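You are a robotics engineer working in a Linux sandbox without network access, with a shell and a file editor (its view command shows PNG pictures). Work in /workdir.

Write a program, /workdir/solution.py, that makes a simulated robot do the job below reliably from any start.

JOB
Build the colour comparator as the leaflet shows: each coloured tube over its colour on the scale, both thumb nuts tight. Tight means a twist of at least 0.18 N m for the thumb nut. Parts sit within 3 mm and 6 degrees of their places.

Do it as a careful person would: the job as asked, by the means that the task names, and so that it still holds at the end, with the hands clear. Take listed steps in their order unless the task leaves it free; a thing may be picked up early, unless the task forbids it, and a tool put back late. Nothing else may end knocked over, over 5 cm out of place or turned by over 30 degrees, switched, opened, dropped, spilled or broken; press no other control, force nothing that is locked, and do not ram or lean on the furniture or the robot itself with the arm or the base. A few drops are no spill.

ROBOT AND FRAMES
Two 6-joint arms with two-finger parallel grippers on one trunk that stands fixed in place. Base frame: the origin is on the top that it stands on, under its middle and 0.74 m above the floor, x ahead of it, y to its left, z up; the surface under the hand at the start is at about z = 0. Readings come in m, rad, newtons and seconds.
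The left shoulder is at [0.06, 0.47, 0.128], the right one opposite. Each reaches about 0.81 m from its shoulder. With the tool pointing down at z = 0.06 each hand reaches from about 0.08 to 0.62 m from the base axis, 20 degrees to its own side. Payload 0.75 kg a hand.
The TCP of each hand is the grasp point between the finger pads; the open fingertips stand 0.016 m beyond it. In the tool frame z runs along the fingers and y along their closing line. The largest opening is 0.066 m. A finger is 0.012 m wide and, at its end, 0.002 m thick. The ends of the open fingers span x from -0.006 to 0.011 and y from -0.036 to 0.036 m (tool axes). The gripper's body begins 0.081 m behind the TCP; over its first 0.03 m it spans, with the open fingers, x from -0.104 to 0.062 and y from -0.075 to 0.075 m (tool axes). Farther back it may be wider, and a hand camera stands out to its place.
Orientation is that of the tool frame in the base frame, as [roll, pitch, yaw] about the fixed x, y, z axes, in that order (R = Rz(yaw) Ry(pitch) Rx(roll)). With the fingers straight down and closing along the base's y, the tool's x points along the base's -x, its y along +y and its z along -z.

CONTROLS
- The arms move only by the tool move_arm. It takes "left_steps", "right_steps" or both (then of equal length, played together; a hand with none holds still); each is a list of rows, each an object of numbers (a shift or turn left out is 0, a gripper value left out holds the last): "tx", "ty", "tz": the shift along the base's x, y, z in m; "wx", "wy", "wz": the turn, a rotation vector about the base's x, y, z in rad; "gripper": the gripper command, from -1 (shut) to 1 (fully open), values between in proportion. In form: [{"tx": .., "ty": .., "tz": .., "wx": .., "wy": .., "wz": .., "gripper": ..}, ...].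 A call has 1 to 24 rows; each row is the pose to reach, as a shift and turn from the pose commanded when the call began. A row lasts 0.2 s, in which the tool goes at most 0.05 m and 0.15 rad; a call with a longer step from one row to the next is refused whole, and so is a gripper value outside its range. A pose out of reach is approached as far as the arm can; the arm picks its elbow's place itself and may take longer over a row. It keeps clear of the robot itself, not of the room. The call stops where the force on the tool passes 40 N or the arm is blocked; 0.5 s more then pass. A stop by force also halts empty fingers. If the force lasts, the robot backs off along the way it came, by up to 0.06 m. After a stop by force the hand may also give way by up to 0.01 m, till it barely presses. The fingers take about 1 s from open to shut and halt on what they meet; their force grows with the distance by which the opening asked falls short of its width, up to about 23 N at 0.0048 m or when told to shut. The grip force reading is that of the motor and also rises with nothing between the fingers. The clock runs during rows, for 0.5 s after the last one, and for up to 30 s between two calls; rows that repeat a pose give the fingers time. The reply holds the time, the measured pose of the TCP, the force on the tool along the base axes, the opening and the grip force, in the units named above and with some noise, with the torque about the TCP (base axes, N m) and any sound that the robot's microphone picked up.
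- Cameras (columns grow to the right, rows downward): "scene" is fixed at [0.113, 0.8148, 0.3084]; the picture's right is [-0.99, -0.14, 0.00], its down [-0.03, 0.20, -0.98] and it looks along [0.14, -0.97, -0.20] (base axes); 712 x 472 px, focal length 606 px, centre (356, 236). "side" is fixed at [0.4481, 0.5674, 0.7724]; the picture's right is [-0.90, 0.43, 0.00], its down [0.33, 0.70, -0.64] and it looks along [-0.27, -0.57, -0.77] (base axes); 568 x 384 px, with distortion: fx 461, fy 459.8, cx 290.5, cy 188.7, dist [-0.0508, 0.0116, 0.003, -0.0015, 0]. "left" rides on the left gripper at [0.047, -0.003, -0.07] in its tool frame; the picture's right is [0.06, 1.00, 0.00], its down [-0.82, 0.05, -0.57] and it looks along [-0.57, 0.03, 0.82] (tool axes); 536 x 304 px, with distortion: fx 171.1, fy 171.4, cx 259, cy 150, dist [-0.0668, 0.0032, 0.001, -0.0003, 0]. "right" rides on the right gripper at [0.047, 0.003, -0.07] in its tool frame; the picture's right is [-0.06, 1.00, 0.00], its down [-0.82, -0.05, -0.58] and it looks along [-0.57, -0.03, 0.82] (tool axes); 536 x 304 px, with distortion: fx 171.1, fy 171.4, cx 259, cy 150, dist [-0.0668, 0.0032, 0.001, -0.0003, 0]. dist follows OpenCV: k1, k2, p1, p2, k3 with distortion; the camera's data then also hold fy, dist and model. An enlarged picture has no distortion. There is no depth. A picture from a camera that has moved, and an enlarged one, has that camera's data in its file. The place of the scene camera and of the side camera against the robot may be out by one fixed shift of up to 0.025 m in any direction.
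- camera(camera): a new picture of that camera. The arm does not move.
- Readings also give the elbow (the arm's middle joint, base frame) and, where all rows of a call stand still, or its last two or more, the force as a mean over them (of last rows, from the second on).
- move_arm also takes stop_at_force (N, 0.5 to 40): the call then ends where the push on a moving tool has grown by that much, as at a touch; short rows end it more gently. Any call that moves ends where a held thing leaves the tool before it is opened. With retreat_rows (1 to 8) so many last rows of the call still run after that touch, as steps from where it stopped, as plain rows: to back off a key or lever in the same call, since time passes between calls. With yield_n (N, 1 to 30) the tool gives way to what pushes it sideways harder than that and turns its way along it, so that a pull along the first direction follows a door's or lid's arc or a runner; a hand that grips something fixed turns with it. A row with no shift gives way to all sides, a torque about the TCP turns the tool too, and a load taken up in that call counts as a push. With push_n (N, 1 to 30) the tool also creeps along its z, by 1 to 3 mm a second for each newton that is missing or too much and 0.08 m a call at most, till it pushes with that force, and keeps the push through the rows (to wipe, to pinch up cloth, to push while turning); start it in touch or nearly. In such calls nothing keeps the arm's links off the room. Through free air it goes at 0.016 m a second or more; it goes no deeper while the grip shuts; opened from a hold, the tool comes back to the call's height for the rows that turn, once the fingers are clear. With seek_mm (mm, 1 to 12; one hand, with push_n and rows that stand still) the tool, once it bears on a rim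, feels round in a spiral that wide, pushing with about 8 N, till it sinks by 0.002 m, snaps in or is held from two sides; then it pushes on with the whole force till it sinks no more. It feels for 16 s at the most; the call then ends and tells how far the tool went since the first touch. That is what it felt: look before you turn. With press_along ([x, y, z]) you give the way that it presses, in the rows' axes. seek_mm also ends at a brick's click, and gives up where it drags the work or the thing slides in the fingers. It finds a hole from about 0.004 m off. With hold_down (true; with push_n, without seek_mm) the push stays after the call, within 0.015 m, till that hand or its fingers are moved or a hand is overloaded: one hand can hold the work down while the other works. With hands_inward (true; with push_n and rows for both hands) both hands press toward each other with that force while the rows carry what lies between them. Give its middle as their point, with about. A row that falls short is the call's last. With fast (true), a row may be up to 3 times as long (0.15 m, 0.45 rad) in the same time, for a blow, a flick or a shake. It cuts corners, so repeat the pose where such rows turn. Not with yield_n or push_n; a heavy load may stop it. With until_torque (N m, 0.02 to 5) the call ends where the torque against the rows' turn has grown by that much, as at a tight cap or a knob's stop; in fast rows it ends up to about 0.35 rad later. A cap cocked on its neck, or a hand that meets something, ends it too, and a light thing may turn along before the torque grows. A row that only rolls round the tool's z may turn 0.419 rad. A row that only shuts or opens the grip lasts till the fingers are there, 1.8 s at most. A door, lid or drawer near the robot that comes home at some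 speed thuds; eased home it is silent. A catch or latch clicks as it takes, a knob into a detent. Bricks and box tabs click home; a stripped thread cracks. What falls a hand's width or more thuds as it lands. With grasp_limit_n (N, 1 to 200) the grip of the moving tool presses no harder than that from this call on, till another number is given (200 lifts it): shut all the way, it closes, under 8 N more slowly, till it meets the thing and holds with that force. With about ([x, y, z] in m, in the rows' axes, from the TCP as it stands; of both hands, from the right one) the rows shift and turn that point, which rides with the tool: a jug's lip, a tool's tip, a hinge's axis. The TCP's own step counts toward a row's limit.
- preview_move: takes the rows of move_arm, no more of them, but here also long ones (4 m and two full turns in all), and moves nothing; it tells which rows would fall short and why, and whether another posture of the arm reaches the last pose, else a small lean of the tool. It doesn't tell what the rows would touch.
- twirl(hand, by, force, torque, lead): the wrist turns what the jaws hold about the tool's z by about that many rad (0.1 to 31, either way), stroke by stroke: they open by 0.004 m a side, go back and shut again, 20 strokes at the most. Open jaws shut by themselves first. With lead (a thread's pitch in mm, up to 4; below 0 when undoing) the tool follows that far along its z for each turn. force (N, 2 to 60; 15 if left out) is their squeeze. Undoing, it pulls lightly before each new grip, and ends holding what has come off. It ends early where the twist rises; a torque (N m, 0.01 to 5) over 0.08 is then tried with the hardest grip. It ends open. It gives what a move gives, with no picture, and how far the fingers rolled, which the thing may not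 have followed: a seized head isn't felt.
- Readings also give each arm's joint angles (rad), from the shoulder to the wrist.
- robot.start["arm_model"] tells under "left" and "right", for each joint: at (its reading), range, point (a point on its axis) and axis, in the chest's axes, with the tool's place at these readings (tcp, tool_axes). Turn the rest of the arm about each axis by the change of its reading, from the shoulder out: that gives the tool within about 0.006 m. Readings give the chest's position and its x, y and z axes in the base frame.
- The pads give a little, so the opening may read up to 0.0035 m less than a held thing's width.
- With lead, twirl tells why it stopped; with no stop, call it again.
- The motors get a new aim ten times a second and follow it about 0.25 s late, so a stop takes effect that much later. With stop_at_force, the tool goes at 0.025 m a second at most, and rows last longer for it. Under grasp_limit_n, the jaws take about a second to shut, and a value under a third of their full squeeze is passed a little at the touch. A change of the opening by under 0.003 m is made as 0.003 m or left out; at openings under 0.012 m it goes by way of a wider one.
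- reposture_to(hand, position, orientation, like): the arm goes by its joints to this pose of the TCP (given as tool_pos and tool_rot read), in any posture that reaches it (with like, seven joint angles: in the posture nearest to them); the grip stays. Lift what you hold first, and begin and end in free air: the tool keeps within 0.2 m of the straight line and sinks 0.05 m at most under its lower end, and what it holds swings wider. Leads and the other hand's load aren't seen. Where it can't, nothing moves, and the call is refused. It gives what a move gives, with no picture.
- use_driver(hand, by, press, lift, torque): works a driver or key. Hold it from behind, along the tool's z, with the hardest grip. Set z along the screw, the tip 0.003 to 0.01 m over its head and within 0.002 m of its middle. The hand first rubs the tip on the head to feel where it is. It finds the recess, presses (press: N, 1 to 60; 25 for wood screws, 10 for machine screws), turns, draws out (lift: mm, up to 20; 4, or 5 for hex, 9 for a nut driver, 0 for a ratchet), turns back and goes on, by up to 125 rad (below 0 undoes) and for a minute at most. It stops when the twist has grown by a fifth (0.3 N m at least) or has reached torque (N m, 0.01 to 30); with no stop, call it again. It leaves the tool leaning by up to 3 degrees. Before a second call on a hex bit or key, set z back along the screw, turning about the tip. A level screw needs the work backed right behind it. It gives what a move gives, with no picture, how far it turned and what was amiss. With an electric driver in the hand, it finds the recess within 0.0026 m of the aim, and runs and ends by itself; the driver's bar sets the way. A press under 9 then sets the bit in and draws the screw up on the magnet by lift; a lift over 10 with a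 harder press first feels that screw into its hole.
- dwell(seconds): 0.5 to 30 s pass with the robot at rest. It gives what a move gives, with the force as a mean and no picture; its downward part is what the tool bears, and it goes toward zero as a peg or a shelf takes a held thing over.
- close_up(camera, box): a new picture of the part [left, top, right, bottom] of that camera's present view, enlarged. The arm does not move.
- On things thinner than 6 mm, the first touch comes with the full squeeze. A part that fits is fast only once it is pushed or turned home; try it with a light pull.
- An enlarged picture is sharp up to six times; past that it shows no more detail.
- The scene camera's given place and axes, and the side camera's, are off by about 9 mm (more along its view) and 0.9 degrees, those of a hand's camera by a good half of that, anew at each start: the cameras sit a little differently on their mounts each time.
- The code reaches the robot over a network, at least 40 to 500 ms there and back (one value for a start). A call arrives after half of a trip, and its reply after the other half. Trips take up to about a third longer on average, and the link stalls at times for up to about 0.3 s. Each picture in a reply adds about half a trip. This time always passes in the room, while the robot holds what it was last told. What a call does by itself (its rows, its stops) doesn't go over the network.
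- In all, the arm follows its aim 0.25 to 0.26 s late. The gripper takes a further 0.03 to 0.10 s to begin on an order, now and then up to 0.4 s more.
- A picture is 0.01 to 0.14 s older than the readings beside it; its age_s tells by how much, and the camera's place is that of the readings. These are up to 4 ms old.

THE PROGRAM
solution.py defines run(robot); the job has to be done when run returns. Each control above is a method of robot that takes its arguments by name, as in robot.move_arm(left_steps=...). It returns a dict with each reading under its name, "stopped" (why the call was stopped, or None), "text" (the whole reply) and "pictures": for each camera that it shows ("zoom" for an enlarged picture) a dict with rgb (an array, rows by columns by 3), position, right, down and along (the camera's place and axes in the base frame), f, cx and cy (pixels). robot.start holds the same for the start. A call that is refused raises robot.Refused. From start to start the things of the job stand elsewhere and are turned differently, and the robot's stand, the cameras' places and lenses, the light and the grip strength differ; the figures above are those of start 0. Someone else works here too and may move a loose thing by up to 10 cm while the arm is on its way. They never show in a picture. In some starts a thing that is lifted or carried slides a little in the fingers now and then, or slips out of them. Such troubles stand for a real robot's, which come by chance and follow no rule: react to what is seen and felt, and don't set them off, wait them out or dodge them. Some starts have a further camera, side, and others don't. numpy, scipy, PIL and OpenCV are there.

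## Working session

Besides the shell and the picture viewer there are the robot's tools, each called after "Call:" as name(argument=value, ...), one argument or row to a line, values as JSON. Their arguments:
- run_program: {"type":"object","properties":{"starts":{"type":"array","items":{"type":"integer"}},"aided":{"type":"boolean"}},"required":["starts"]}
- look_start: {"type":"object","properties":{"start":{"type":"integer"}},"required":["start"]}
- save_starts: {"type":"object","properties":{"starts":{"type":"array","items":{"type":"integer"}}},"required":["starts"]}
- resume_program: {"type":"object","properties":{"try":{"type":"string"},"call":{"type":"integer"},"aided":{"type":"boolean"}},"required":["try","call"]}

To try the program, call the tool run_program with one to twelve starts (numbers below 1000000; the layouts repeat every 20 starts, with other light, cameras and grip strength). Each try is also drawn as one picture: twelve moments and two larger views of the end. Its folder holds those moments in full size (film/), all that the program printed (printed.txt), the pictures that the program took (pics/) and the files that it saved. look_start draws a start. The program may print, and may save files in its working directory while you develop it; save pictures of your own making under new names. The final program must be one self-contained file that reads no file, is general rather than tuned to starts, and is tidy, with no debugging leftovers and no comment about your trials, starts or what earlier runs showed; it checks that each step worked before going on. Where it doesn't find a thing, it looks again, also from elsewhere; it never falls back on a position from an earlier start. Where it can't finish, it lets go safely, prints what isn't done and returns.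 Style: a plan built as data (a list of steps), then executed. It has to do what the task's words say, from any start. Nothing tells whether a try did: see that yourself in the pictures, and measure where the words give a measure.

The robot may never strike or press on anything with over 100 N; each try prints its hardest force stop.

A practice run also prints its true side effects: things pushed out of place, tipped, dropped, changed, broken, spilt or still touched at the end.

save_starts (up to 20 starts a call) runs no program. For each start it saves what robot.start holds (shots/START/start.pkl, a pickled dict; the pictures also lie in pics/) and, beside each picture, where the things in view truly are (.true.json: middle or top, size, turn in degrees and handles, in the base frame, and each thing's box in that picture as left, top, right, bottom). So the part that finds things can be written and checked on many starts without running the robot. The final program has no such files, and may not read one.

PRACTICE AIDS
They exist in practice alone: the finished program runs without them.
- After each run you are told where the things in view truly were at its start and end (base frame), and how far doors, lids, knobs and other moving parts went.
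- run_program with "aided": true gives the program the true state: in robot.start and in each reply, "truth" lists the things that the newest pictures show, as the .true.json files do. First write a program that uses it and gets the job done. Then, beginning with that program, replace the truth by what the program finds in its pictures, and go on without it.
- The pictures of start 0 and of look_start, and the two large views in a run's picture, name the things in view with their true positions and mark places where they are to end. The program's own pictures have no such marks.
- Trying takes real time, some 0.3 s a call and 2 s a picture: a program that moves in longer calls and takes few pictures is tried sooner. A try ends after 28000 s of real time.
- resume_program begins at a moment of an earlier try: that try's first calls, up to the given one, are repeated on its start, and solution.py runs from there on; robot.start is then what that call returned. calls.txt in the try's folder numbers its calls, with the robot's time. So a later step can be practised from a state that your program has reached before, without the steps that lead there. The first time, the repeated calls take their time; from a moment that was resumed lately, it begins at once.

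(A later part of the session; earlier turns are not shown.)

```bash
cd /workdir && cat src/e_vision.py src/f_scene.py
```

```text
# ---------------------------------------------------------------- pictures

def camera_pose(picture):
    u, _, v = np.linalg.svd(np.c_[picture["right"], picture["down"], picture["along"]])
    return pose(u @ v, picture["position"])


class View:
    """One picture with its lens; points are given in the camera's axes."""

    def __init__(self, picture):
        self.image = picture["rgb"].astype(np.float32)
        self.size = np.array(self.image.shape[1::-1])
        self.focal = np.array([picture["f"], picture.get("fy", picture["f"])])
        self.centre = np.array([picture["cx"], picture["cy"]]) - 0.5
        self.dist = np.array(picture["dist"]) if "dist" in picture else np.zeros(5)

    def project(self, points):
        x, y = np.moveaxis(points[..., :2] / np.maximum(points[..., 2:], 1e-3), -1, 0)
        k1, k2, p1, p2, k3 = self.dist
        square = np.minimum(x * x + y * y, 9)
        gain = 1 + square * (k1 + square * (k2 + square * k3))
        bent = [x * gain + 2 * p1 * x * y + p2 * (square + 2 * x * x), y * gain + p1 * (square + 2 * y * y) + 2 * p2 * x * y]
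        return np.stack(bent, -1) * self.focal + self.centre

    def shows(self, points, border=3):
        pixels = self.project(points)
        return ((points[..., 2] > 0.02) & (np.linalg.norm(points[..., :2], axis=-1) < 2.4 * points[..., 2])
                & (pixels > border).all(-1) & (pixels < self.size - 1 - border).all(-1))

    def sample(self, pixels):
        return cv2.remap(self.image, pixels.astype(np.float32), None, cv2.INTER_LINEAR, borderMode=cv2.BORDER_REPLICATE)

    def strongest_colour(self, points):
        """Hue in degrees and saturation at that one of the points which is most colourful."""
        colours = self.sample(self.project(points)[None])[0] * self.shows(points)[:, None]
        return cv2.cvtColor(colours[None], cv2.COLOR_RGB2HSV)[0, np.ptp(colours, axis=1).argmax(), :2]

    def zoom_box(self, point, radius):
        """The box that shows a ball about a point as large as stays sharp."""
        rim = self.project(point + radius * np.array([(1, 0, 0), (-1, 0, 0), (0, 1, 0), (0, -1, 0)]))
        half = self.size / 2 * np.clip((np.ptp(rim, axis=0) / self.size).max(), 1 / 6, 0.7)
        middle = np.clip(rim.mean(0) + 0.5, half, self.size - half)
        return np.r_[middle - half, middle + half].tolist()

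    def nearest_edges(self, pixels, normals, reach):
        """Offset along each normal to the likeliest edge within reach, and its strength (0 for none)."""
        span = np.ceil(reach.max()) + 1.5
        steps = np.arange(-span, span + 0.1, 0.5)
        line = pixels[:, None] + steps[:, None] * normals[:, None]
        sideways = 1.5 * (normals[:, ::-1] * (1, -1))[:, None]
        profile = (self.sample(line - sideways) + self.sample(line) + self.sample(line + sideways)) / 3
        slope = np.linalg.norm(profile[:, 3:] - profile[:, :-3], axis=2)
        level = (profile[:, 4:-1] + profile[:, 1:-4]).mean(2) / 2
        before, peak, after = slope[:, :-2], slope[:, 1:-1], slope[:, 2:]
        offset = steps[2:-3] + 0.25 + 0.25 * (before - after) / np.minimum(before - 2 * peak + after, -1e-6)
        found = (peak > before) & (peak >= after) & (peak > 7) & (np.abs(offset) < reach[:, None])
        contrast = np.where(found, peak / (level + 30), 0)
        offset = np.where(found, offset, 0)
        merit = np.sqrt(np.minimum(contrast, 0.5)) * np.exp(-np.square(offset / reach[:, None]))
        best = np.arange(len(pixels)), merit.argmax(1)
        return offset[best], np.minimum(contrast[best] / 0.15, 1)

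    def edge_rows(self, place, points, tangents):
        """For edge points of a thing at place: pixels, normals, pixels per twist, and tolerance in pixels."""
        inside = self.shows(apply(place, points))
        points, tangents = points[inside], tangents[inside]
        local = apply(place, points)
        pixels = self.project(local)
        rates = np.stack([self.project(local + 1e-5 * axis) - pixels for axis in place[:3, :3].T], -1) / 1e-5
        normals = (rates @ tangents[..., None])[:, ::-1, 0] * (1, -1)
        normals /= np.linalg.norm(normals, axis=1, keepdims=True) + 1e-9
        gain = (normals[:, None] @ rates)[:, 0]
        tolerance = np.maximum(0.7, 0.25 * MM * np.linalg.norm(gain, axis=1))
        return pixels, normals, np.c_[gain, np.cross(points, gain)], tolerance


def name_colours(samples):
    """For each colour's name the index of the sample (hue, saturation) that shows it, or None if one is missing."""
    hue, saturation = np.transpose(samples)
    miss = np.abs(wrap((hue - np.array(list(HUES.values()))[:, None]) * DEG)) / DEG + 200 * (saturation < 0.2)
    names, picks = linear_sum_assignment(miss - 30 * saturation)
    return dict(zip(HUES, picks)) if miss[names, picks].max() < 30 else None


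def unhidden(points, seen, places, grow=0.7 * MM):
    """Narrow the mask seen to the points that no frame hides; points and places are in the camera's axes."""
    rays = points / np.linalg.norm(points, axis=1, keepdims=True)
    for frame, place in places.items():
        margin = grow if frame.slots is not None else grow + 0.8 * MM
        centre, radius = apply(place, frame.shape.centre), frame.shape.radius + 2 * margin
        near = np.flatnonzero(seen & (centre @ centre - np.square(np.maximum(rays @ centre, 0)) < radius ** 2))
        if len(near):
            back = inv(place)
            seen[near] = ~frame.shape.hides(back[:3, 3], apply(back, points[near]), margin)
    return seen


def unhidden_edges(frame, places):
    """Edge points of a frame that nothing hides; places holds every frame's pose in the camera's axes."""
    eye = inv(places[frame])[:3, 3]
    points, tangents = frame.shape.edges(eye)
    others = {other: place for other, place in places.items() if other is not frame}
    seen = unhidden(apply(places[frame], points), ~frame.shape.hides(eye, points, -0.3 * MM), others)
    return points[seen], tangents[seen]


class EdgeFit:
    """Fits the edges of some frames to views taken from one place, starting from the filter's belief."""

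    def __init__(self, views, frames, places, spread):
        self.views, self.frames, self.places, self.spread = views, frames, places, spread
        self.blocks = [slice(6 * k, 6 * k + 6) for k in range(len(frames))]

    def poses(self, twists):
        return [self.places[frame] @ from_twist(twists[block]) for frame, block in zip(self.frames, self.blocks)]

    def edges(self, twists):
        places = dict(self.places)
        for frame, place in zip(self.frames, self.poses(twists)):
            correction = place @ inv(self.places[frame])
            places.update({other: correction @ before for other, before in self.places.items()
                           if other is frame or other.rides_on(frame) and other not in self.frames})
        return [unhidden_edges(frame, places) for frame in self.frames]

    def match(self, place, edges, spread):
        """Rows, offsets, strengths and reaches of one frame's edge points, all in units of their tolerance."""
        found = [np.zeros((0, 9))]
        for view in self.views:
            pixels, normals, rows, tolerance = view.edge_rows(place, *edges)
            reach = np.maximum(2.5 * np.sqrt((rows @ spread * rows).sum(1)), 2.5 * tolerance)
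            if len(rows) and (view is self.views[0] or np.median(reach) < 14):
                reach = np.minimum(reach, 16)
                offset, strength = view.nearest_edges(pixels, normals, reach)
                found.append(np.c_[rows / tolerance[:, None], offset / tolerance, strength, reach / tolerance])
        found = np.vstack(found)
        return found[:, :6], *found[:, 6:].T

    def settle(self, twists, edges, shares):
        """Match and solve by turns, while the search narrows to these shares of the prior spread."""
        size = len(twists)
        for share in shares:
            matches = [self.match(place, found, share ** 2 * self.spread[block, block])
                       for place, found, block in zip(self.poses(twists), edges, self.blocks)]
            step = np.zeros(size)
            for _ in range(4):
                info, pull = np.zeros((size, size)), np.zeros(size)
                for (rows, offset, strength, reach), block in zip(matches, self.blocks):
                    weight = strength / (1 + np.square((offset - rows @ step[block]) / (0.3 * reach)))
                    info[block, block], pull[block] = rows.T * weight @ rows, rows.T @ (weight * offset)
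                step = self.spread @ np.linalg.solve(np.eye(size) + info @ self.spread, pull + info @ twists) - twists
            twists = twists + step
        agreement = [self.agreement(rows, (np.abs(offset - rows @ step[block]) < 1) & (strength > 0), block)
                     for (rows, offset, strength, _), block in zip(matches, self.blocks)]
        return twists, info, pull - info @ step, np.array(agreement)

    def agreement(self, rows, fits, block):
        """Share of the edge points that fit, overall and in the worst direction, and the number in view."""
        if len(rows) < 8:
            return 0, 0, len(rows)
        floor = np.diag(spread_of(0.3, 0.3) ** -2.0) + np.linalg.inv(self.spread[block, block])
        worst = np.linalg.eigvals(np.linalg.solve(rows.T @ rows + floor, rows[fits].T @ rows[fits] + floor)).real.min()
        return fits.mean(), worst, len(rows)

    def solve(self, tries, random):
        """The best of several starts: poses, their information and pull, and the agreement of each frame."""
        best, merit = None, -1
        root = np.linalg.cholesky(self.spread)
        for attempt in range(tries):
            twists = root @ random.normal(size=len(root)) * (0.9 if attempt else 0)
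            edges = [(points[::2], tangents[::2]) for points, tangents in self.edges(twists)]
            twists, _, _, agreement = self.settle(twists, edges, (1, 1, 0.6, 0.4, 0.25, 0.15, 0.08, 0))
            judged = agreement[agreement[:, 2] >= 8]
            if judged[:, :2].sum() > merit:
                best, merit = twists, judged[:, :2].sum()
            if (judged[:, :2] > (0.75, 0.55)).all():
                break
        twists, info, pull, agreement = self.settle(best, self.edges(best), (0.1, 0.03, 0, 0))
        return self.poses(twists), info, pull, agreement


# ---------------------------------------------------------------- the scene: looking and moving

def wrist_coordinates(kin, tool):
    """Distance, bearing and height of the wrist, and the tool's yaw from that bearing, its tilt and its roll."""
    x, y, z = tool[:3, 3] - kin.hand * tool[:3, 2] - kin.shoulder
    upright = tool[:3, :3] @ turn(1, np.pi)
    return np.array([np.hypot(x, y), np.arctan2(y, x), z, wrap(heading(upright) - np.arctan2(y, x)),
                     np.arcsin(upright[2, 0]), np.arctan2(upright[2, 1], upright[2, 2])])


def tools_at(kin, coordinates):
    out, bearing, height, yaw, tilt, roll = np.moveaxis(coordinates, -1, 0)
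    rotation = turn(2, bearing + yaw) @ turn(1, -tilt) @ turn(0, roll) @ turn(1, np.pi)
    wrist = np.stack([out * np.cos(bearing), out * np.sin(bearing), height], -1) + kin.shoulder
    return pose(rotation, wrist + kin.hand * rotation[..., 2])


class Scene:
    """What is known of the bench, and the looks and moves that use and improve it."""

    PICTURE_NOISE = spread_of(0.12, 0.08)
    TRANSIT_MARGIN, ARM_MARGIN = 14 * MM, 15 * MM

    def __init__(self, robot):
        self.robot, self.filter, self.random = robot, Filter(), np.random.default_rng(0)
        self.arms = self.left, self.right = [Arm(robot, self.filter, name) for name in ("left", "right")]
        self.left.partner, self.right.partner = self.right, self.left
        self.lenses = {arm: View(robot.start["pictures"][arm.name]) for arm in self.arms}
        self.things, self.lost, self.doubted = [], [], []
        self.stand = self.fixture(stand_shape([arm.kin.shoulder for arm in self.arms]))
        self.low_air = self.fixture(boxes_shape(((-50, 600), (-600, 600), (0, 130))))
        self.background = self.fixture(boxes_shape(((410, 900), (-900, 900), (0, 270))))

    def fixture(self, shape):
        return Frame(self.filter, None, np.eye(4), shape=shape)

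    def add(self, name, shape):
        self.things.append(Frame(self.filter, None, np.eye(4), np.zeros(6), shape, name))
        return self.things[-1]

    def add_part(self, name, kind, seat, sigmas):
        self.things.append(Part(self.filter, name, kind, seat, sigmas))
        return self.things[-1]

    def riders(self, holder):
        """The holder, if it is a thing, and all things that move with it."""
        return [thing for thing in self.things if thing.rides_on(holder)]

    def located(self):
        return [thing for thing in self.things if not any(thing.rides_on(lost) for lost in self.lost)]

    def surroundings(self, arm):
        """Everything with a shape that does not move with this arm."""
        return [thing for thing in self.located() if not thing.rides_on(arm)] + [self.stand] + arm.partner.body()

    def keep_out(self):
        """Zones that the arms stay out of: the back of the bench, and the low air while a thing may be anywhere."""
        return [self.background, self.low_air] if self.lost or self.doubted else [self.background]

    # -- looking

    def places_from(self, arm, tool=None):
        """Poses of all shapes in the axes of this arm's camera, now or with its tool at another pose."""
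        back = inv((arm.pose() if tool is None else tool) @ arm.camera.relative())
        return {**self.foreground(arm), **{frame: back @ frame.pose() for frame in self.surroundings(arm)}}

    def foreground(self, arm):
        """Poses of the fingers and of what they hold, in the axes of their camera."""
        back = inv(arm.camera.pose())
        return {frame: back @ frame.pose() for frame in arm.fingers + self.riders(arm)}

    def photograph(self, arm, spots=()):
        """A picture from a hand, and an enlarged one of each spot (centre, radius) that is in view."""
        views = [View(self.robot.camera(camera=arm.name)["pictures"][arm.name])]
        for centre, radius in spots:
            centre = apply(inv(arm.camera.pose()), centre)
            if views[0].shows(centre, -10):
                box = views[0].zoom_box(centre, radius)
                views.append(View(self.robot.close_up(camera=arm.name, box=box)["pictures"]["zoom"]))
        return views

    def fit(self, arm, views, frames, tries):
        _, jacobian = self.filter.predict(arm.camera, frames)
        spread = jacobian @ self.filter.cov @ jacobian.T + np.diag(np.tile(self.PICTURE_NOISE, len(frames)) ** 2)
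        return EdgeFit(views, frames, self.places_from(arm), spread).solve(tries, self.random)

    def register(self, arm, views, frames, tries=4, share=0.5):
        """Fit frames to the views and fuse those of which at least this share of the edges agrees. Returns those."""
        while frames:
            seen, info, pull, agreement = self.fit(arm, views, frames, tries)
            merit = np.minimum(agreement[:, 0] / share, agreement[:, 1] / 0.15)
            if merit.min() >= 1:
                self.filter.update(arm.camera, frames, seen, info, pull, np.tile(self.PICTURE_NOISE, len(frames)))
                break
            frames = [frame for frame, value in zip(frames, merit) if value > merit.min()]
        return frames

    def look(self, arm, frames, spots=(), **options):
        return self.register(arm, self.photograph(arm, spots), frames, **options)

    def viewpoints(self, arm, target, distances):
        """Reachable tool poses from which the camera sees the target past the fingertips."""
        yaw, tilt, distance, slant = grid(np.arange(-180, 180, 24) * DEG, np.arange(-20, 81, 20) * DEG,
                                          distances, np.array([8, 24]) * DEG)
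        rotation = pointing(yaw, tilt)
        sight = np.c_[-np.sin(slant), 0 * slant, np.cos(slant)] * distance[:, None] + arm.camera.relative()[:3, 3]
        tools = pose(rotation, target - (rotation @ sight[..., None])[..., 0])
        return tools[arm.solve(tools)[1] > 0.12]

    def view_merit(self, arm, tool, frames):
        """How well a picture from this tool pose would fix the poses of the frames."""
        places, merit = self.places_from(arm, tool), 0
        scale = np.diag(spread_of(1, 0.5))
        for frame in frames:
            _, _, rows, tolerance = self.lenses[arm].edge_rows(places[frame], *unhidden_edges(frame, places))
            rows = rows / tolerance[:, None] @ scale
            merit -= np.log(np.trace(np.linalg.inv(np.eye(6) + rows.T @ rows)))
        return merit

    def go_to_view(self, arm, target, frames, distances=(0.17, 0.23, 0.3), unlike=(), side=(0, 0, 0)):
        """Move to a good place to see the frames from: toward this side of them, in no posture like those in unlike."""
        def facing(tools):
            sight = apply(tools, arm.camera.relative()[:3, 3]) - target
            return sight @ side / np.linalg.norm(sight, axis=1)

        tools = self.viewpoints(arm, target, distances)
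        tools = tools[np.argsort(0.05 * self.random.random(len(tools)) - facing(tools))[:300]]
        tools = tools[self.clearance(arm, tools) > 20 * MM][:90]
        if arm.partner.held:
            tools = tools[self.clearance(arm, shift(z=0.05) @ tools) > 20 * MM]
        merit = np.array([self.view_merit(arm, tool, frames) for tool in tools]) + 15 * facing(tools)
        joints = arm.solve(tools)[0]
        merit -= 0.12 * np.abs(joints - arm.q).max(-1, initial=0) + likeness(joints, [*unlike, *arm.shunned])
        self.go_to_any(arm, tools[np.argsort(-merit)], rest=2)

    # -- moving

    def clearance(self, arm, tools, gap=None, carrying=None, ignore=()):
        """Spare distance of the arm from everything else with its tool at each pose; at most 0.04 m."""
        if not len(tools):
            return np.zeros(0)
        gap = arm.gap if gap is None else gap
        if carrying is None:
            carrying = [(arm.held, arm.held.relative())] if arm.held else []
        parts = [(arm.shape.skin, 6 * MM)] + [(finger.shape.skin + (0, side * gap / 2, 0), 0)
                                              for side, finger in zip((-1, 1), arm.fingers)]
        parts += [(apply(local, thing.shape.skin), 0) for thing, local in carrying]
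        upper, forearm, _ = arm.kin.links(arm.solve(tools)[0])
        bone = np.c_[np.zeros((11, 2)), np.linspace(0, 0.3, 11)]
        points = np.concatenate([apply(tools, np.vstack([skin for skin, _ in parts])),
                                 apply(forearm, bone), apply(upper, bone[8:])], 1)
        padding = np.concatenate([np.full(len(skin), pad) for skin, pad in parts] + [np.full(14, 50 * MM)])
        spare = np.minimum((points[..., 2] - padding).min(1), 0.04)
        low, high = points.min(1) - 0.11, points.max(1) + 0.11
        for frame in self.surroundings(arm) + self.keep_out():
            if frame in ignore or any(frame is thing for thing, _ in carrying):
                continue
            place = frame.pose()
            corners = apply(place, frame.shape.corners)
            near = np.flatnonzero((low < corners.max(0)).all(1) & (high > corners.min(0)).all(1))
            if len(near):
                local = apply(inv(place), points[near].reshape(-1, 3))
                pads = np.tile(padding, len(near)) + self.ARM_MARGIN * (frame in arm.partner.body())
                rows = np.repeat(near, len(padding))
                beyond = np.maximum(frame.shape.low - local, local - frame.shape.high)
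                close = np.maximum(np.maximum(beyond[:, 0], beyond[:, 1]), beyond[:, 2]) - pads < spare[rows]
                if close.any():
                    np.minimum.at(spare, rows[close], frame.shape.distance(local[close]) - pads[close])
        return spare

    def route(self, arm, goal):
        """Tool poses along a free way to the goal, or None."""
        kin, start = arm.kin, arm.pose()
        first, last = wrist_coordinates(kin, start), wrist_coordinates(kin, goal)
        ignore = [self.low_air] if self.clearance(arm, start[None]) < 0 else []
        ends = self.clearance(arm, np.array([start, goal]), ignore=ignore)

        def raised(point, height, pull):
            out = min(point[0] - pull, np.sqrt(max((kin.upper + kin.forearm - 0.012) ** 2 - height ** 2, 0)))
            return np.r_[max(out, min(point[0], 0.2)), point[1], height, point[3:]]

        top = max(first[2], last[2])
        options = [[]] + [[raised(first, top + rise, pull), raised(last, top + rise, pull)]
                          for pull in (0, 0.08, 0.18) for rise in (0, 0.025, 0.06, 0.1, 0.16)]
        for _ in range(25):
            rise, pull = self.random.uniform((0, 0), (0.2, 0.2))
            middle = (first + last) / 2 * (1, 1, 1, 1, self.random.uniform(), 1)
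            middle += self.random.normal(size=6) * (0.05, 0.3, 0, 0.5, 0, 0)
            options.append([raised(first, first[2] + rise / 2, pull / 2), raised(middle, top + rise, pull),
                            raised(last, last[2] + rise / 2, pull / 2)])
        for vias in options:
            corners = np.array([first, *vias, last])
            way = np.r_[0, np.cumsum(np.linalg.norm(np.diff(corners, axis=0) * (1, 0.5, 1, 0.15, 0.25, 0.25), axis=1) + 1e-6)]
            marks = np.linspace(0, way[-1], int(way[-1] / 0.015) + 2)[1:]
            tools = tools_at(kin, np.transpose([np.interp(marks, way, column) for column in corners.T]))
            joints, room = arm.solve(np.vstack([[start], tools]))
            if room.min() < min(0.02, room[0] - 0.01) or np.abs(np.diff(joints, axis=0)).max() > 0.4:
                continue
            away = np.array([marks, way[-1] - marks])
            needed = (np.minimum(ends, 8 * MM)[:, None] - 2 * MM + 0.2 * (away - 0.06).clip(0)).min(0)
            needed = np.minimum(needed, self.TRANSIT_MARGIN)
            if all((self.clearance(arm, tools[k::3], ignore=ignore) >= needed[k::3]).all() for k in range(3)):
                return tools
        return None

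    def route_to_any(self, arm, goals):
        routes = (self.route(arm, goal) for goal in goals[:6])
        return next((tools for tools in routes if tools is not None), None)

    def go_to_any(self, arm, goals, rest=0):
        tools = self.route_to_any(arm, goals)
        if tools is None:
            raise Trouble(f"the {arm.name} arm found no free way")
        arm.follow(tools, rest=rest)

    def go_to(self, arm, goal, rest=0):
        self.go_to_any(arm, [goal], rest)

    def park(self, arm):
        """Draw an arm back to its own side, high above the bench."""
        side = np.sign(arm.kin.shoulder[1])
        goals = tools_at(arm.kin, np.array([(out, -side * bearing, 0.34, 0, 0, 0)
                                            for out, bearing in ((0.24, 0.25), (0.2, 0.6), (0.2, 0))]))
        if np.linalg.norm(goals[0, :3, 3] - arm.position()) > 0.03:
            self.go_to_any(arm, goals[self.clearance(arm, goals) > 20 * MM])
```

```bash
cd /workdir && cat src/g_survey.py src/i_job.py
```

```text
# ---------------------------------------------------------------- finding things

def ramp(value, low, high):
    return np.clip((value - low) / (high - low), 0, 1)


class TopView:
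    """Pictures from above, fused into maps of how dark, grey, pale and brassy each spot is against the bench."""

    STEP = 4 * MM
    X, Y = np.meshgrid(np.arange(-0.1, 0.85, STEP), np.arange(-0.6, 0.6, STEP), indexing="ij")
    POINTS = np.c_[X.ravel(), Y.ravel(), np.full(X.size, 10 * MM)]
    BENCH = (X > 0.05) & (X < 0.4) & (np.abs(Y) < 0.45)

    def __init__(self, shots, known):
        """Each shot is (arm, joint readings, view, foreground). What known things cover is left blank."""
        total, weights = np.zeros((4, *self.X.shape)), 1e-3
        for arm, q, view, foreground in shots:
            camera = arm.camera_at(q)
            points = apply(inv(camera), self.POINTS)
            clear = unhidden(points, view.shows(points), foreground, 3 * MM)
            colour = np.log(view.sample(view.project(points).reshape(*self.X.shape, 2)) + 10)
            colour -= np.median(colour[self.BENCH & clear.reshape(self.X.shape)], axis=0)
            warmth, dark = colour[..., 0] - colour[..., 2], ramp(-colour.mean(2), 0.6, 1.0)
            clear = unhidden(points, clear, {frame: inv(camera) @ frame.pose() for frame in known}, 7 * MM)
            weight = (clear * (camera[2, 3] / np.linalg.norm(points, axis=1)) ** 6).reshape(self.X.shape)
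            total += weight * np.array([dark, ramp(-warmth, 0.04, 0.11) * (1 - dark),
                                        ramp(-warmth, -0.08, 0.08), ramp(warmth, 0.12, 0.35)])
            weights = weights + weight
        self.cues = dict(zip(("dark", "grey", "pale", "brass"), np.float32(total / weights)))

    def stencil(self, frames, back):
        """Weights that add up the rim of the frames' footprint, less the bench round it, about the first frame."""
        half = int(max(frame.shape.radius for frame in frames) / self.STEP) + 7
        steps = np.arange(-half, half + 1) * self.STEP
        points = apply(frames[0].pose(), np.transpose(grid(steps, steps, (3 * MM, 10 * MM, 18 * MM))))
        distance = np.min([frame.shape.distance(apply(inv(frame.pose()), points)) for frame in frames], 0)
        covered = distance.reshape(len(steps), len(steps), -1).min(2) < 0
        depth, away = (distance_transform_edt(mask) * self.STEP for mask in (covered, ~covered))
        inside, around = np.array([covered & (depth < 30 * MM), (away > 5 * MM) & (away < 22 * MM)]) & (steps < back)
        return np.float32(inside / inside.sum() - around / around.sum())

    def matches(self, frames, sought):
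        """The likeliest places of the first frame, which carries the others, the best first."""
        stencil = self.stencil(frames, sought.back)
        middle = (len(stencil) // 2,) * 2
        yaws = np.arange(*sought.yaws, 3)
        scores = np.array([cv2.filter2D(self.cues[sought.cue], -1, borderType=cv2.BORDER_CONSTANT,
                                        kernel=cv2.warpAffine(stencil, cv2.getRotationMatrix2D(middle, yaw, 1), stencil.shape))
                           for yaw in yaws.tolist()])
        region = (self.X > sought.xs[0]) & (self.X < sought.xs[1]) & (self.Y > sought.ys[0]) & (self.Y < sought.ys[1])
        score, places = scores.max(0) * region, []
        while score.max() > sought.least and len(places) < 4:
            at = np.unravel_index(score.argmax(), score.shape)
            places.append(on_table(self.X[at], self.Y[at], yaws[scores[:, at[0], at[1]].argmax()] * DEG))
            note('match', frames[0].name, '%.2f' % score.max(), mmdeg(places[-1])[[0, 1, 5]])
            score[np.hypot(self.X - self.X[at], self.Y - self.Y[at]) < 20 * MM + len(stencil) * self.STEP / 5] = 0
        return places


@dataclass(frozen=True)
class Sought:
    """How a thing shows in the top view: its cue, the least score, the range of its turn (degrees), the
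    turns that look alike from afar, the part of the bench where it may stand, and up to which y of its
    own its outline can be seen."""

    cue: str
    least: float
    yaws: tuple = (0, 1)
    alike: tuple = (0,)
    xs: tuple = (-0.05, 0.62)
    ys: tuple = (-0.5, 0.5)
    back: float = np.inf

    def near(self, place):
        """The same for a thing that has been moved a little from a known place, and may carry parts by now."""
        (x, y), yaw = place[:2, 3], heading(place) / DEG
        return replace(self, least=0.12, yaws=(yaw - 42, yaw + 43), alike=(0,), xs=(x - 0.14, x + 0.14), ys=(y - 0.14, y + 0.14))


class Surveyor(Scene):
    """Finds the things on the bench."""

    STATIONS = ((0.22, 0.75, 0.38, 0, -0.2, 0), (0.4, 1.15, 0.36, -0.95, -0.2, 0),
                (0.37, 0.7, 0.37, 0.75, -0.15, 0), (0.42, 0.9, 0.36, -2.2, -0.1, 0))
    ROUGH = spread_of((7, 7, 0.2), (0.05, 0.05, 2.5))

    def __init__(self, robot):
        super().__init__(robot)
        self.shots, self.sought = [], {}

    def free_arm(self, point):
        """The arm that is nearer to the point, unless it holds something."""
        arm = self.left if point[1] > 0 else self.right
        return arm.partner if arm.held else arm

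    def lose(self, thing):
        if thing not in self.lost:
            self.lost.append(thing)

    def missing(self, thing):
        """The trouble of not seeing a thing where it should be; what it stands in is in doubt from now on."""
        if (thing.parent or thing) not in self.doubted:
            self.doubted.append(thing.parent or thing)
        return Trouble(f"the {thing.name} is not seen where it should be")

    def survey(self, stray=0.0):
        """Take pictures of the whole bench from above, from the usual stations or from some way off them."""
        self.shots = []
        for arm in self.arms:
            self.park(arm.partner)
            mirror = -np.sign(arm.kin.shoulder[1]) * np.array([0, 1, 0, 1, 0, 0]) + (1, 0, 1, 0, 1, 1)
            for station in self.STATIONS:
                stations = station + stray * self.random.uniform(-1, 1, (6, 6)) * (0.04, 0.2, 0, 0.7, 0, 0)
                tools = self.route_to_any(arm, tools_at(arm.kin, stations * mirror))
                if tools is not None:
                    arm.follow(tools, rest=2)
                    self.shots.append((arm, arm.q, self.photograph(arm)[0], self.foreground(arm)))

    def candidates(self, thing):
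        return TopView(self.shots, self.located() + [self.stand]).matches(self.riders(thing), self.sought[thing])

    def find(self, thing):
        """Find a lost thing in the survey, and make sure of it by a close look."""
        sought = self.sought[thing]
        for place in self.candidates(thing):
            self.lost.remove(thing)
            self.doubted.append(thing)
            try:
                found = self.confirm(thing, [place @ on_table(0, 0, yaw * DEG) for yaw in sought.alike])
            except Trouble:
                found = False
            self.doubted.pop()
            if found:
                self.sought[thing] = sought if isinstance(thing, Part) else sought.near(thing.pose())
                return
            self.lost.append(thing)
        self.survey(stray=1)
        raise Trouble(f"the {thing.name} was not found")

    def find_again(self, thing):
        """See whether a doubted thing still stands where it stood; if not, search for it."""
        if thing not in self.lost and not self.confirm(thing, [thing.pose()]):
            self.lose(thing)
            self.survey()
        if thing in self.lost:
            self.find(thing)
        self.doubted.remove(thing)

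    def confirm(self, thing, places):
        """Tell at which of these places the thing stands, if at any, by its edges and those of long parts on it."""
        arm, postures = self.free_arm(places[0][:3, 3]), []
        frames = [rider for rider in self.riders(thing) if rider is thing or rider.kind in (BAR, SCREEN)]
        self.park(arm.partner)
        size = max(frame.shape.radius for frame in frames)
        for _ in range(2):
            thing.put(None, places[0], self.ROUGH)
            target = apply(thing.pose(), thing.shape.centre * (1, 1, 0.6))
            self.go_to_view(arm, target, frames, (0.22, 0.27, 0.32), postures, side=(0, 0, 0.3))
            postures.append(arm.q)
            views, merits = self.photograph(arm, [(target, size + 15 * MM)]), []
            for place in places:
                thing.put(None, place, self.ROUGH)
                merits.append(self.fit(arm, views, frames, 10)[3][:, 0].mean())
            thing.put(None, places[np.argmax(merits)], self.ROUGH)
            note('confirm', thing.name, np.array(merits))
            if max(merits) > 0.6 and self.register(arm, views, frames, 20, share=0.6):
                return True
        return False

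    def calibrate(self, arm, landmark):
        """Learn the errors of an arm's readings from views of one thing in several postures."""
        self.park(arm.partner)
        postures, fused = [], 0
        while fused < 4:
            if len(postures) == 10:
                raise self.missing(landmark)
            self.go_to_view(arm, landmark.position((0, 0, 40)), [landmark], (0.19, 0.25) if fused else (0.26, 0.32), postures)
            postures.append(arm.q)
            fused += landmark in self.look(arm, [landmark] + arm.fingers, tries=14, share=0.62)

    def read_colours(self, holder, patches, side):
        """Which colour each patch, some points on the holder, shows from this side of it."""
        patches = np.array(patches) * MM
        target, postures = apply(holder.pose(), patches.mean((0, 1))), []
        arm = self.free_arm(target)
        for arm in (arm, arm.partner) * 2:
            self.park(arm.partner)
            self.go_to_view(arm, target, [holder], unlike=postures, side=holder.pose()[:3, :3] @ side)
            postures.append(arm.q)
            views = self.photograph(arm, [(target, 0.1)])
            if self.register(arm, views, [holder]):
                place = inv(arm.camera.pose()) @ holder.pose()
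                samples = [views[-1].strongest_colour(apply(place, patch)) for patch in patches]
                note('colours', holder.name, np.array(samples).T)
                if names := name_colours(samples):
                    return names
        self.doubted.append(holder)
        raise Trouble(f"the colours on the {holder.name} could not be told apart")


# ---------------------------------------------------------------- the job

class Job(Handler):
    """The kit of the colour comparator, and the actions that the plan is made of."""

    TRIES = 7

    def __init__(self, robot):
        super().__init__(robot)
        self.leaflet = self.add("leaflet", leaflet_shape())
        self.block = self.add("comparator block", block_shape())
        self.rack = self.add("tube rack", rack_shape())
        rest = self.add("parts rest", rest_shape())
        self.add_part("top bar", BAR, Seat.on(rest, (0, 0, 14), FLAT), spread_of(0.3, (0.2, 0.05, 0.1)))
        self.add_part("screen", SCREEN, Seat.on(rest, (0, 48, 4), CLIPS), spread_of(0.3, (1, 0.05, 0.1)))
        self.tubes = [self.add_part("long cell", CELL, Seat.on(self.rack, (x, y, RACK_FLOOR_Z), RACK_HOLE),
                                    spread_of(0.3, (0.4, 0.4, 0.01))) for x, y in RACK_HOLES]
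        nuts = [self.add_part("thumb nut", NUT, Seat(None, np.eye(4), FLAT), np.zeros(6)) for _ in range(2)]
        self.sought = {self.leaflet: Sought("pale", 0.35, (-126, -53), xs=(0.38, 0.72), ys=(-0.22, 0.22), back=0),
                       self.block: Sought("dark", 0.3, (0, 180), (0, 180)),
                       self.rack: Sought("grey", 0.3, (0, 90), (0, 90)),
                       rest: Sought("grey", 0.25, (0, 360), (0, 180)),
                       **dict.fromkeys(nuts, Sought("brass", 0.08, ys=(-0.58, 0.58)))}
        self.lost = list(self.sought)
        self.seats, self.chosen = {}, {}

    # -- finding

    def look_around(self):
        for arm in self.arms:
            self.register(arm, self.photograph(arm), arm.fingers, tries=12)
            arm.synchronise()
        self.survey()

    def find_leaflet(self):
        """The leaflet is only in the way, as are the wall and whatever else stands in line with its back."""
        self.lose(self.leaflet)
        places = self.candidates(self.leaflet)
        if not places:
            self.survey(stray=1)
            raise Trouble("the leaflet was not found")
        self.leaflet.put(None, places[0], self.ROUGH)
        self.lost.remove(self.leaflet)
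        x = places[0][0, 3] / MM
        self.background.shape = boxes_shape(((x + 25, 2000), (-900, 900), (0, 150)),
                                            ((x + 100, 2000), (-900, 900), (0, 900)))

    def find_all(self, name):
        for thing in [thing for thing in self.lost if thing.name == name]:
            self.find(thing)

    def calibrate_arm(self, name):
        self.calibrate(self.left if name == "left" else self.right, self.block)

    def sort_tubes(self):
        """Name the tubes in the rack by their colours; the two clear ones are the long cells."""
        caps = [[(x + dx, y + dy, RACK_FLOOR_Z + TUBE_LENGTH - 3) for dx in (-4, 0, 4) for dy in (-4, 0, 4)]
                for x, y in RACK_HOLES]
        for colour, index in self.read_colours(self.rack, caps, (0, 0, 1)).items():
            tube = self.tubes[index]
            tube.name, tube.kind, tube.shape = f"{colour} tube", TUBE, TUBE.shape

    def read_scale(self):
        """Learn from the scale which pocket takes which colour, and lay out all seats on the block."""
        patches = [[(x + dx, SCALE_Y, SCALE_Z + dz) for dx in (-4, 4) for dz in np.arange(-3, 3.1, 0.5)] for x in POCKET_X]
        places = {colour: ((POCKET_X[index], ROW_Y, FLOOR_Z), POCKET)
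                  for colour, index in self.read_colours(self.block, patches, (0, -0.77, 0.64)).items()}
        note('scale', [(name, place[0][0]) for name, place in places.items()], [tube.name for tube in self.tubes])
        places.update({"slot": ((0, SLOT_Y, FLOOR_Z), SLOT),
                       "posts": ((0, ROW_Y, BAR_Z), STUDS),
                       "left stud": ((-STUD_X, ROW_Y, BAR_Z + BAR_HEIGHT + THREAD_START), THREAD),
                       "right stud": ((STUD_X, ROW_Y, BAR_Z + BAR_HEIGHT + THREAD_START), THREAD),
                       "test": ((CELL_X[0], ROW_Y, FLOOR_Z), BAR_HOLE),
                       "blank": ((CELL_X[1], ROW_Y, FLOOR_Z), BAR_HOLE)})
        self.seats = {name: Seat.on(self.block, *place) for name, place in places.items()}

    # -- building

    def install(self, name, place):
        """Put a part of this name, the handier if there are two, into its place on the block."""
        seat = self.seats[place]
        if place not in self.chosen:
            parts = [thing for thing in self.things if thing.name == name and thing not in self.chosen.values()]
            self.chosen[place] = min(parts, key=lambda part: len(parts) > 1 and self.choose_grasp(part, seat)[0])
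        self.transfer(self.chosen[place], seat)

    def screw_tight(self, place):
        home = Seat(self.block, self.seats[place].local @ shift(z=-THREAD_START * MM), THREAD)
        self.tighten(self.chosen[place], home)

    def stand_back(self):
        """Park both arms; one may have to wait for the other."""
        for arm in self.arms:
            with suppress(Trouble):
                self.park(arm)
        for arm in self.arms:
            self.park(arm)

    # -- troubles

    def perform(self, step):
        """Carry a step out. After a trouble, take stock and try again, in other postures."""
        for arm in self.arms:
            arm.shunned = []
        for attempt in range(self.TRIES):
            try:
                if attempt:
                    self.recover(grasp_anew=attempt % 2 == 0)
                return step.action(self, *step.arguments)
            except (Trouble, self.robot.Refused) as trouble:
                note('TROUBLE', trouble)
                print("trouble:", trouble)  # dev
                if attempt == self.TRIES - 1:
                    raise Trouble(str(trouble)) from trouble
                for arm in self.arms:
                    arm.shunned.append(arm.q)

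    def recover(self, grasp_anew):
        for arm in self.arms:
            self.withdraw(arm)
        if self.doubted:
            self.stand_back()
        for thing in list(self.doubted):
            self.find_again(thing)
        for arm in self.arms:
            if arm.held and grasp_anew:
                self.place(arm, arm.held.seat)

    def give_up(self):
        """Put what is in hand back, or else down on the bench, and take the hands clear."""
        self.doubted = []
        for arm in self.arms:
            for leave in (lambda: self.place(arm, arm.held.seat), lambda: self.set_down(arm)):
                with suppress(Trouble, self.robot.Refused):
                    self.withdraw(arm)
                    if arm.held:
                        leave()
        with suppress(Trouble, self.robot.Refused):
            self.stand_back()


@dataclass(frozen=True)
class Step:
    goal: str
    action: object
    arguments: tuple = ()


PLAN = [
    Step("look the bench over", Job.look_around),
    Step("find the leaflet", Job.find_leaflet),
    Step("find the comparator block", Job.find_all, ("comparator block",)),
    *(Step(f"calibrate the {name} arm", Job.calibrate_arm, (name,)) for name in ("left", "right")),
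    Step("place the leaflet more exactly", Job.find_leaflet),
    *(Step(f"find each {name}", Job.find_all, (name,)) for name in ("tube rack", "parts rest", "thumb nut")),
    Step("tell the tubes apart", Job.sort_tubes),
    Step("read the colour scale", Job.read_scale),
    Step("stand the screen in its slot", Job.install, ("screen", "slot")),
    *(Step(f"put the {colour} tube over its colour", Job.install, (f"{colour} tube", colour)) for colour in HUES),
    Step("lay the top bar on the posts", Job.install, ("top bar", "posts")),
    Step("set a thumb nut on the left stud", Job.install, ("thumb nut", "left stud")),
    Step("screw the left thumb nut tight", Job.screw_tight, ("left stud",)),
    Step("set a thumb nut on the right stud", Job.install, ("thumb nut", "right stud")),
    Step("screw the right thumb nut tight", Job.screw_tight, ("right stud",)),
    Step("make sure that the left nut has stayed tight", Job.screw_tight, ("left stud",)),
    Step("put a long cell in at TEST", Job.install, ("long cell", "test")),
    Step("put a long cell in at BLANK", Job.install, ("long cell", "blank")),
    Step("take the hands clear", Job.stand_back),
]


def run(robot):
    job = Job(robot)
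    for number, step in enumerate(PLAN):
        note('STEP', step.goal)
        try:
            job.perform(step)
        except Trouble as trouble:
            job.give_up()
            print(f"Stopped: {trouble}. Not done: " + "; ".join(left.goal for left in PLAN[number:]) + ".")
            return
    print("The colour comparator is built.")
```

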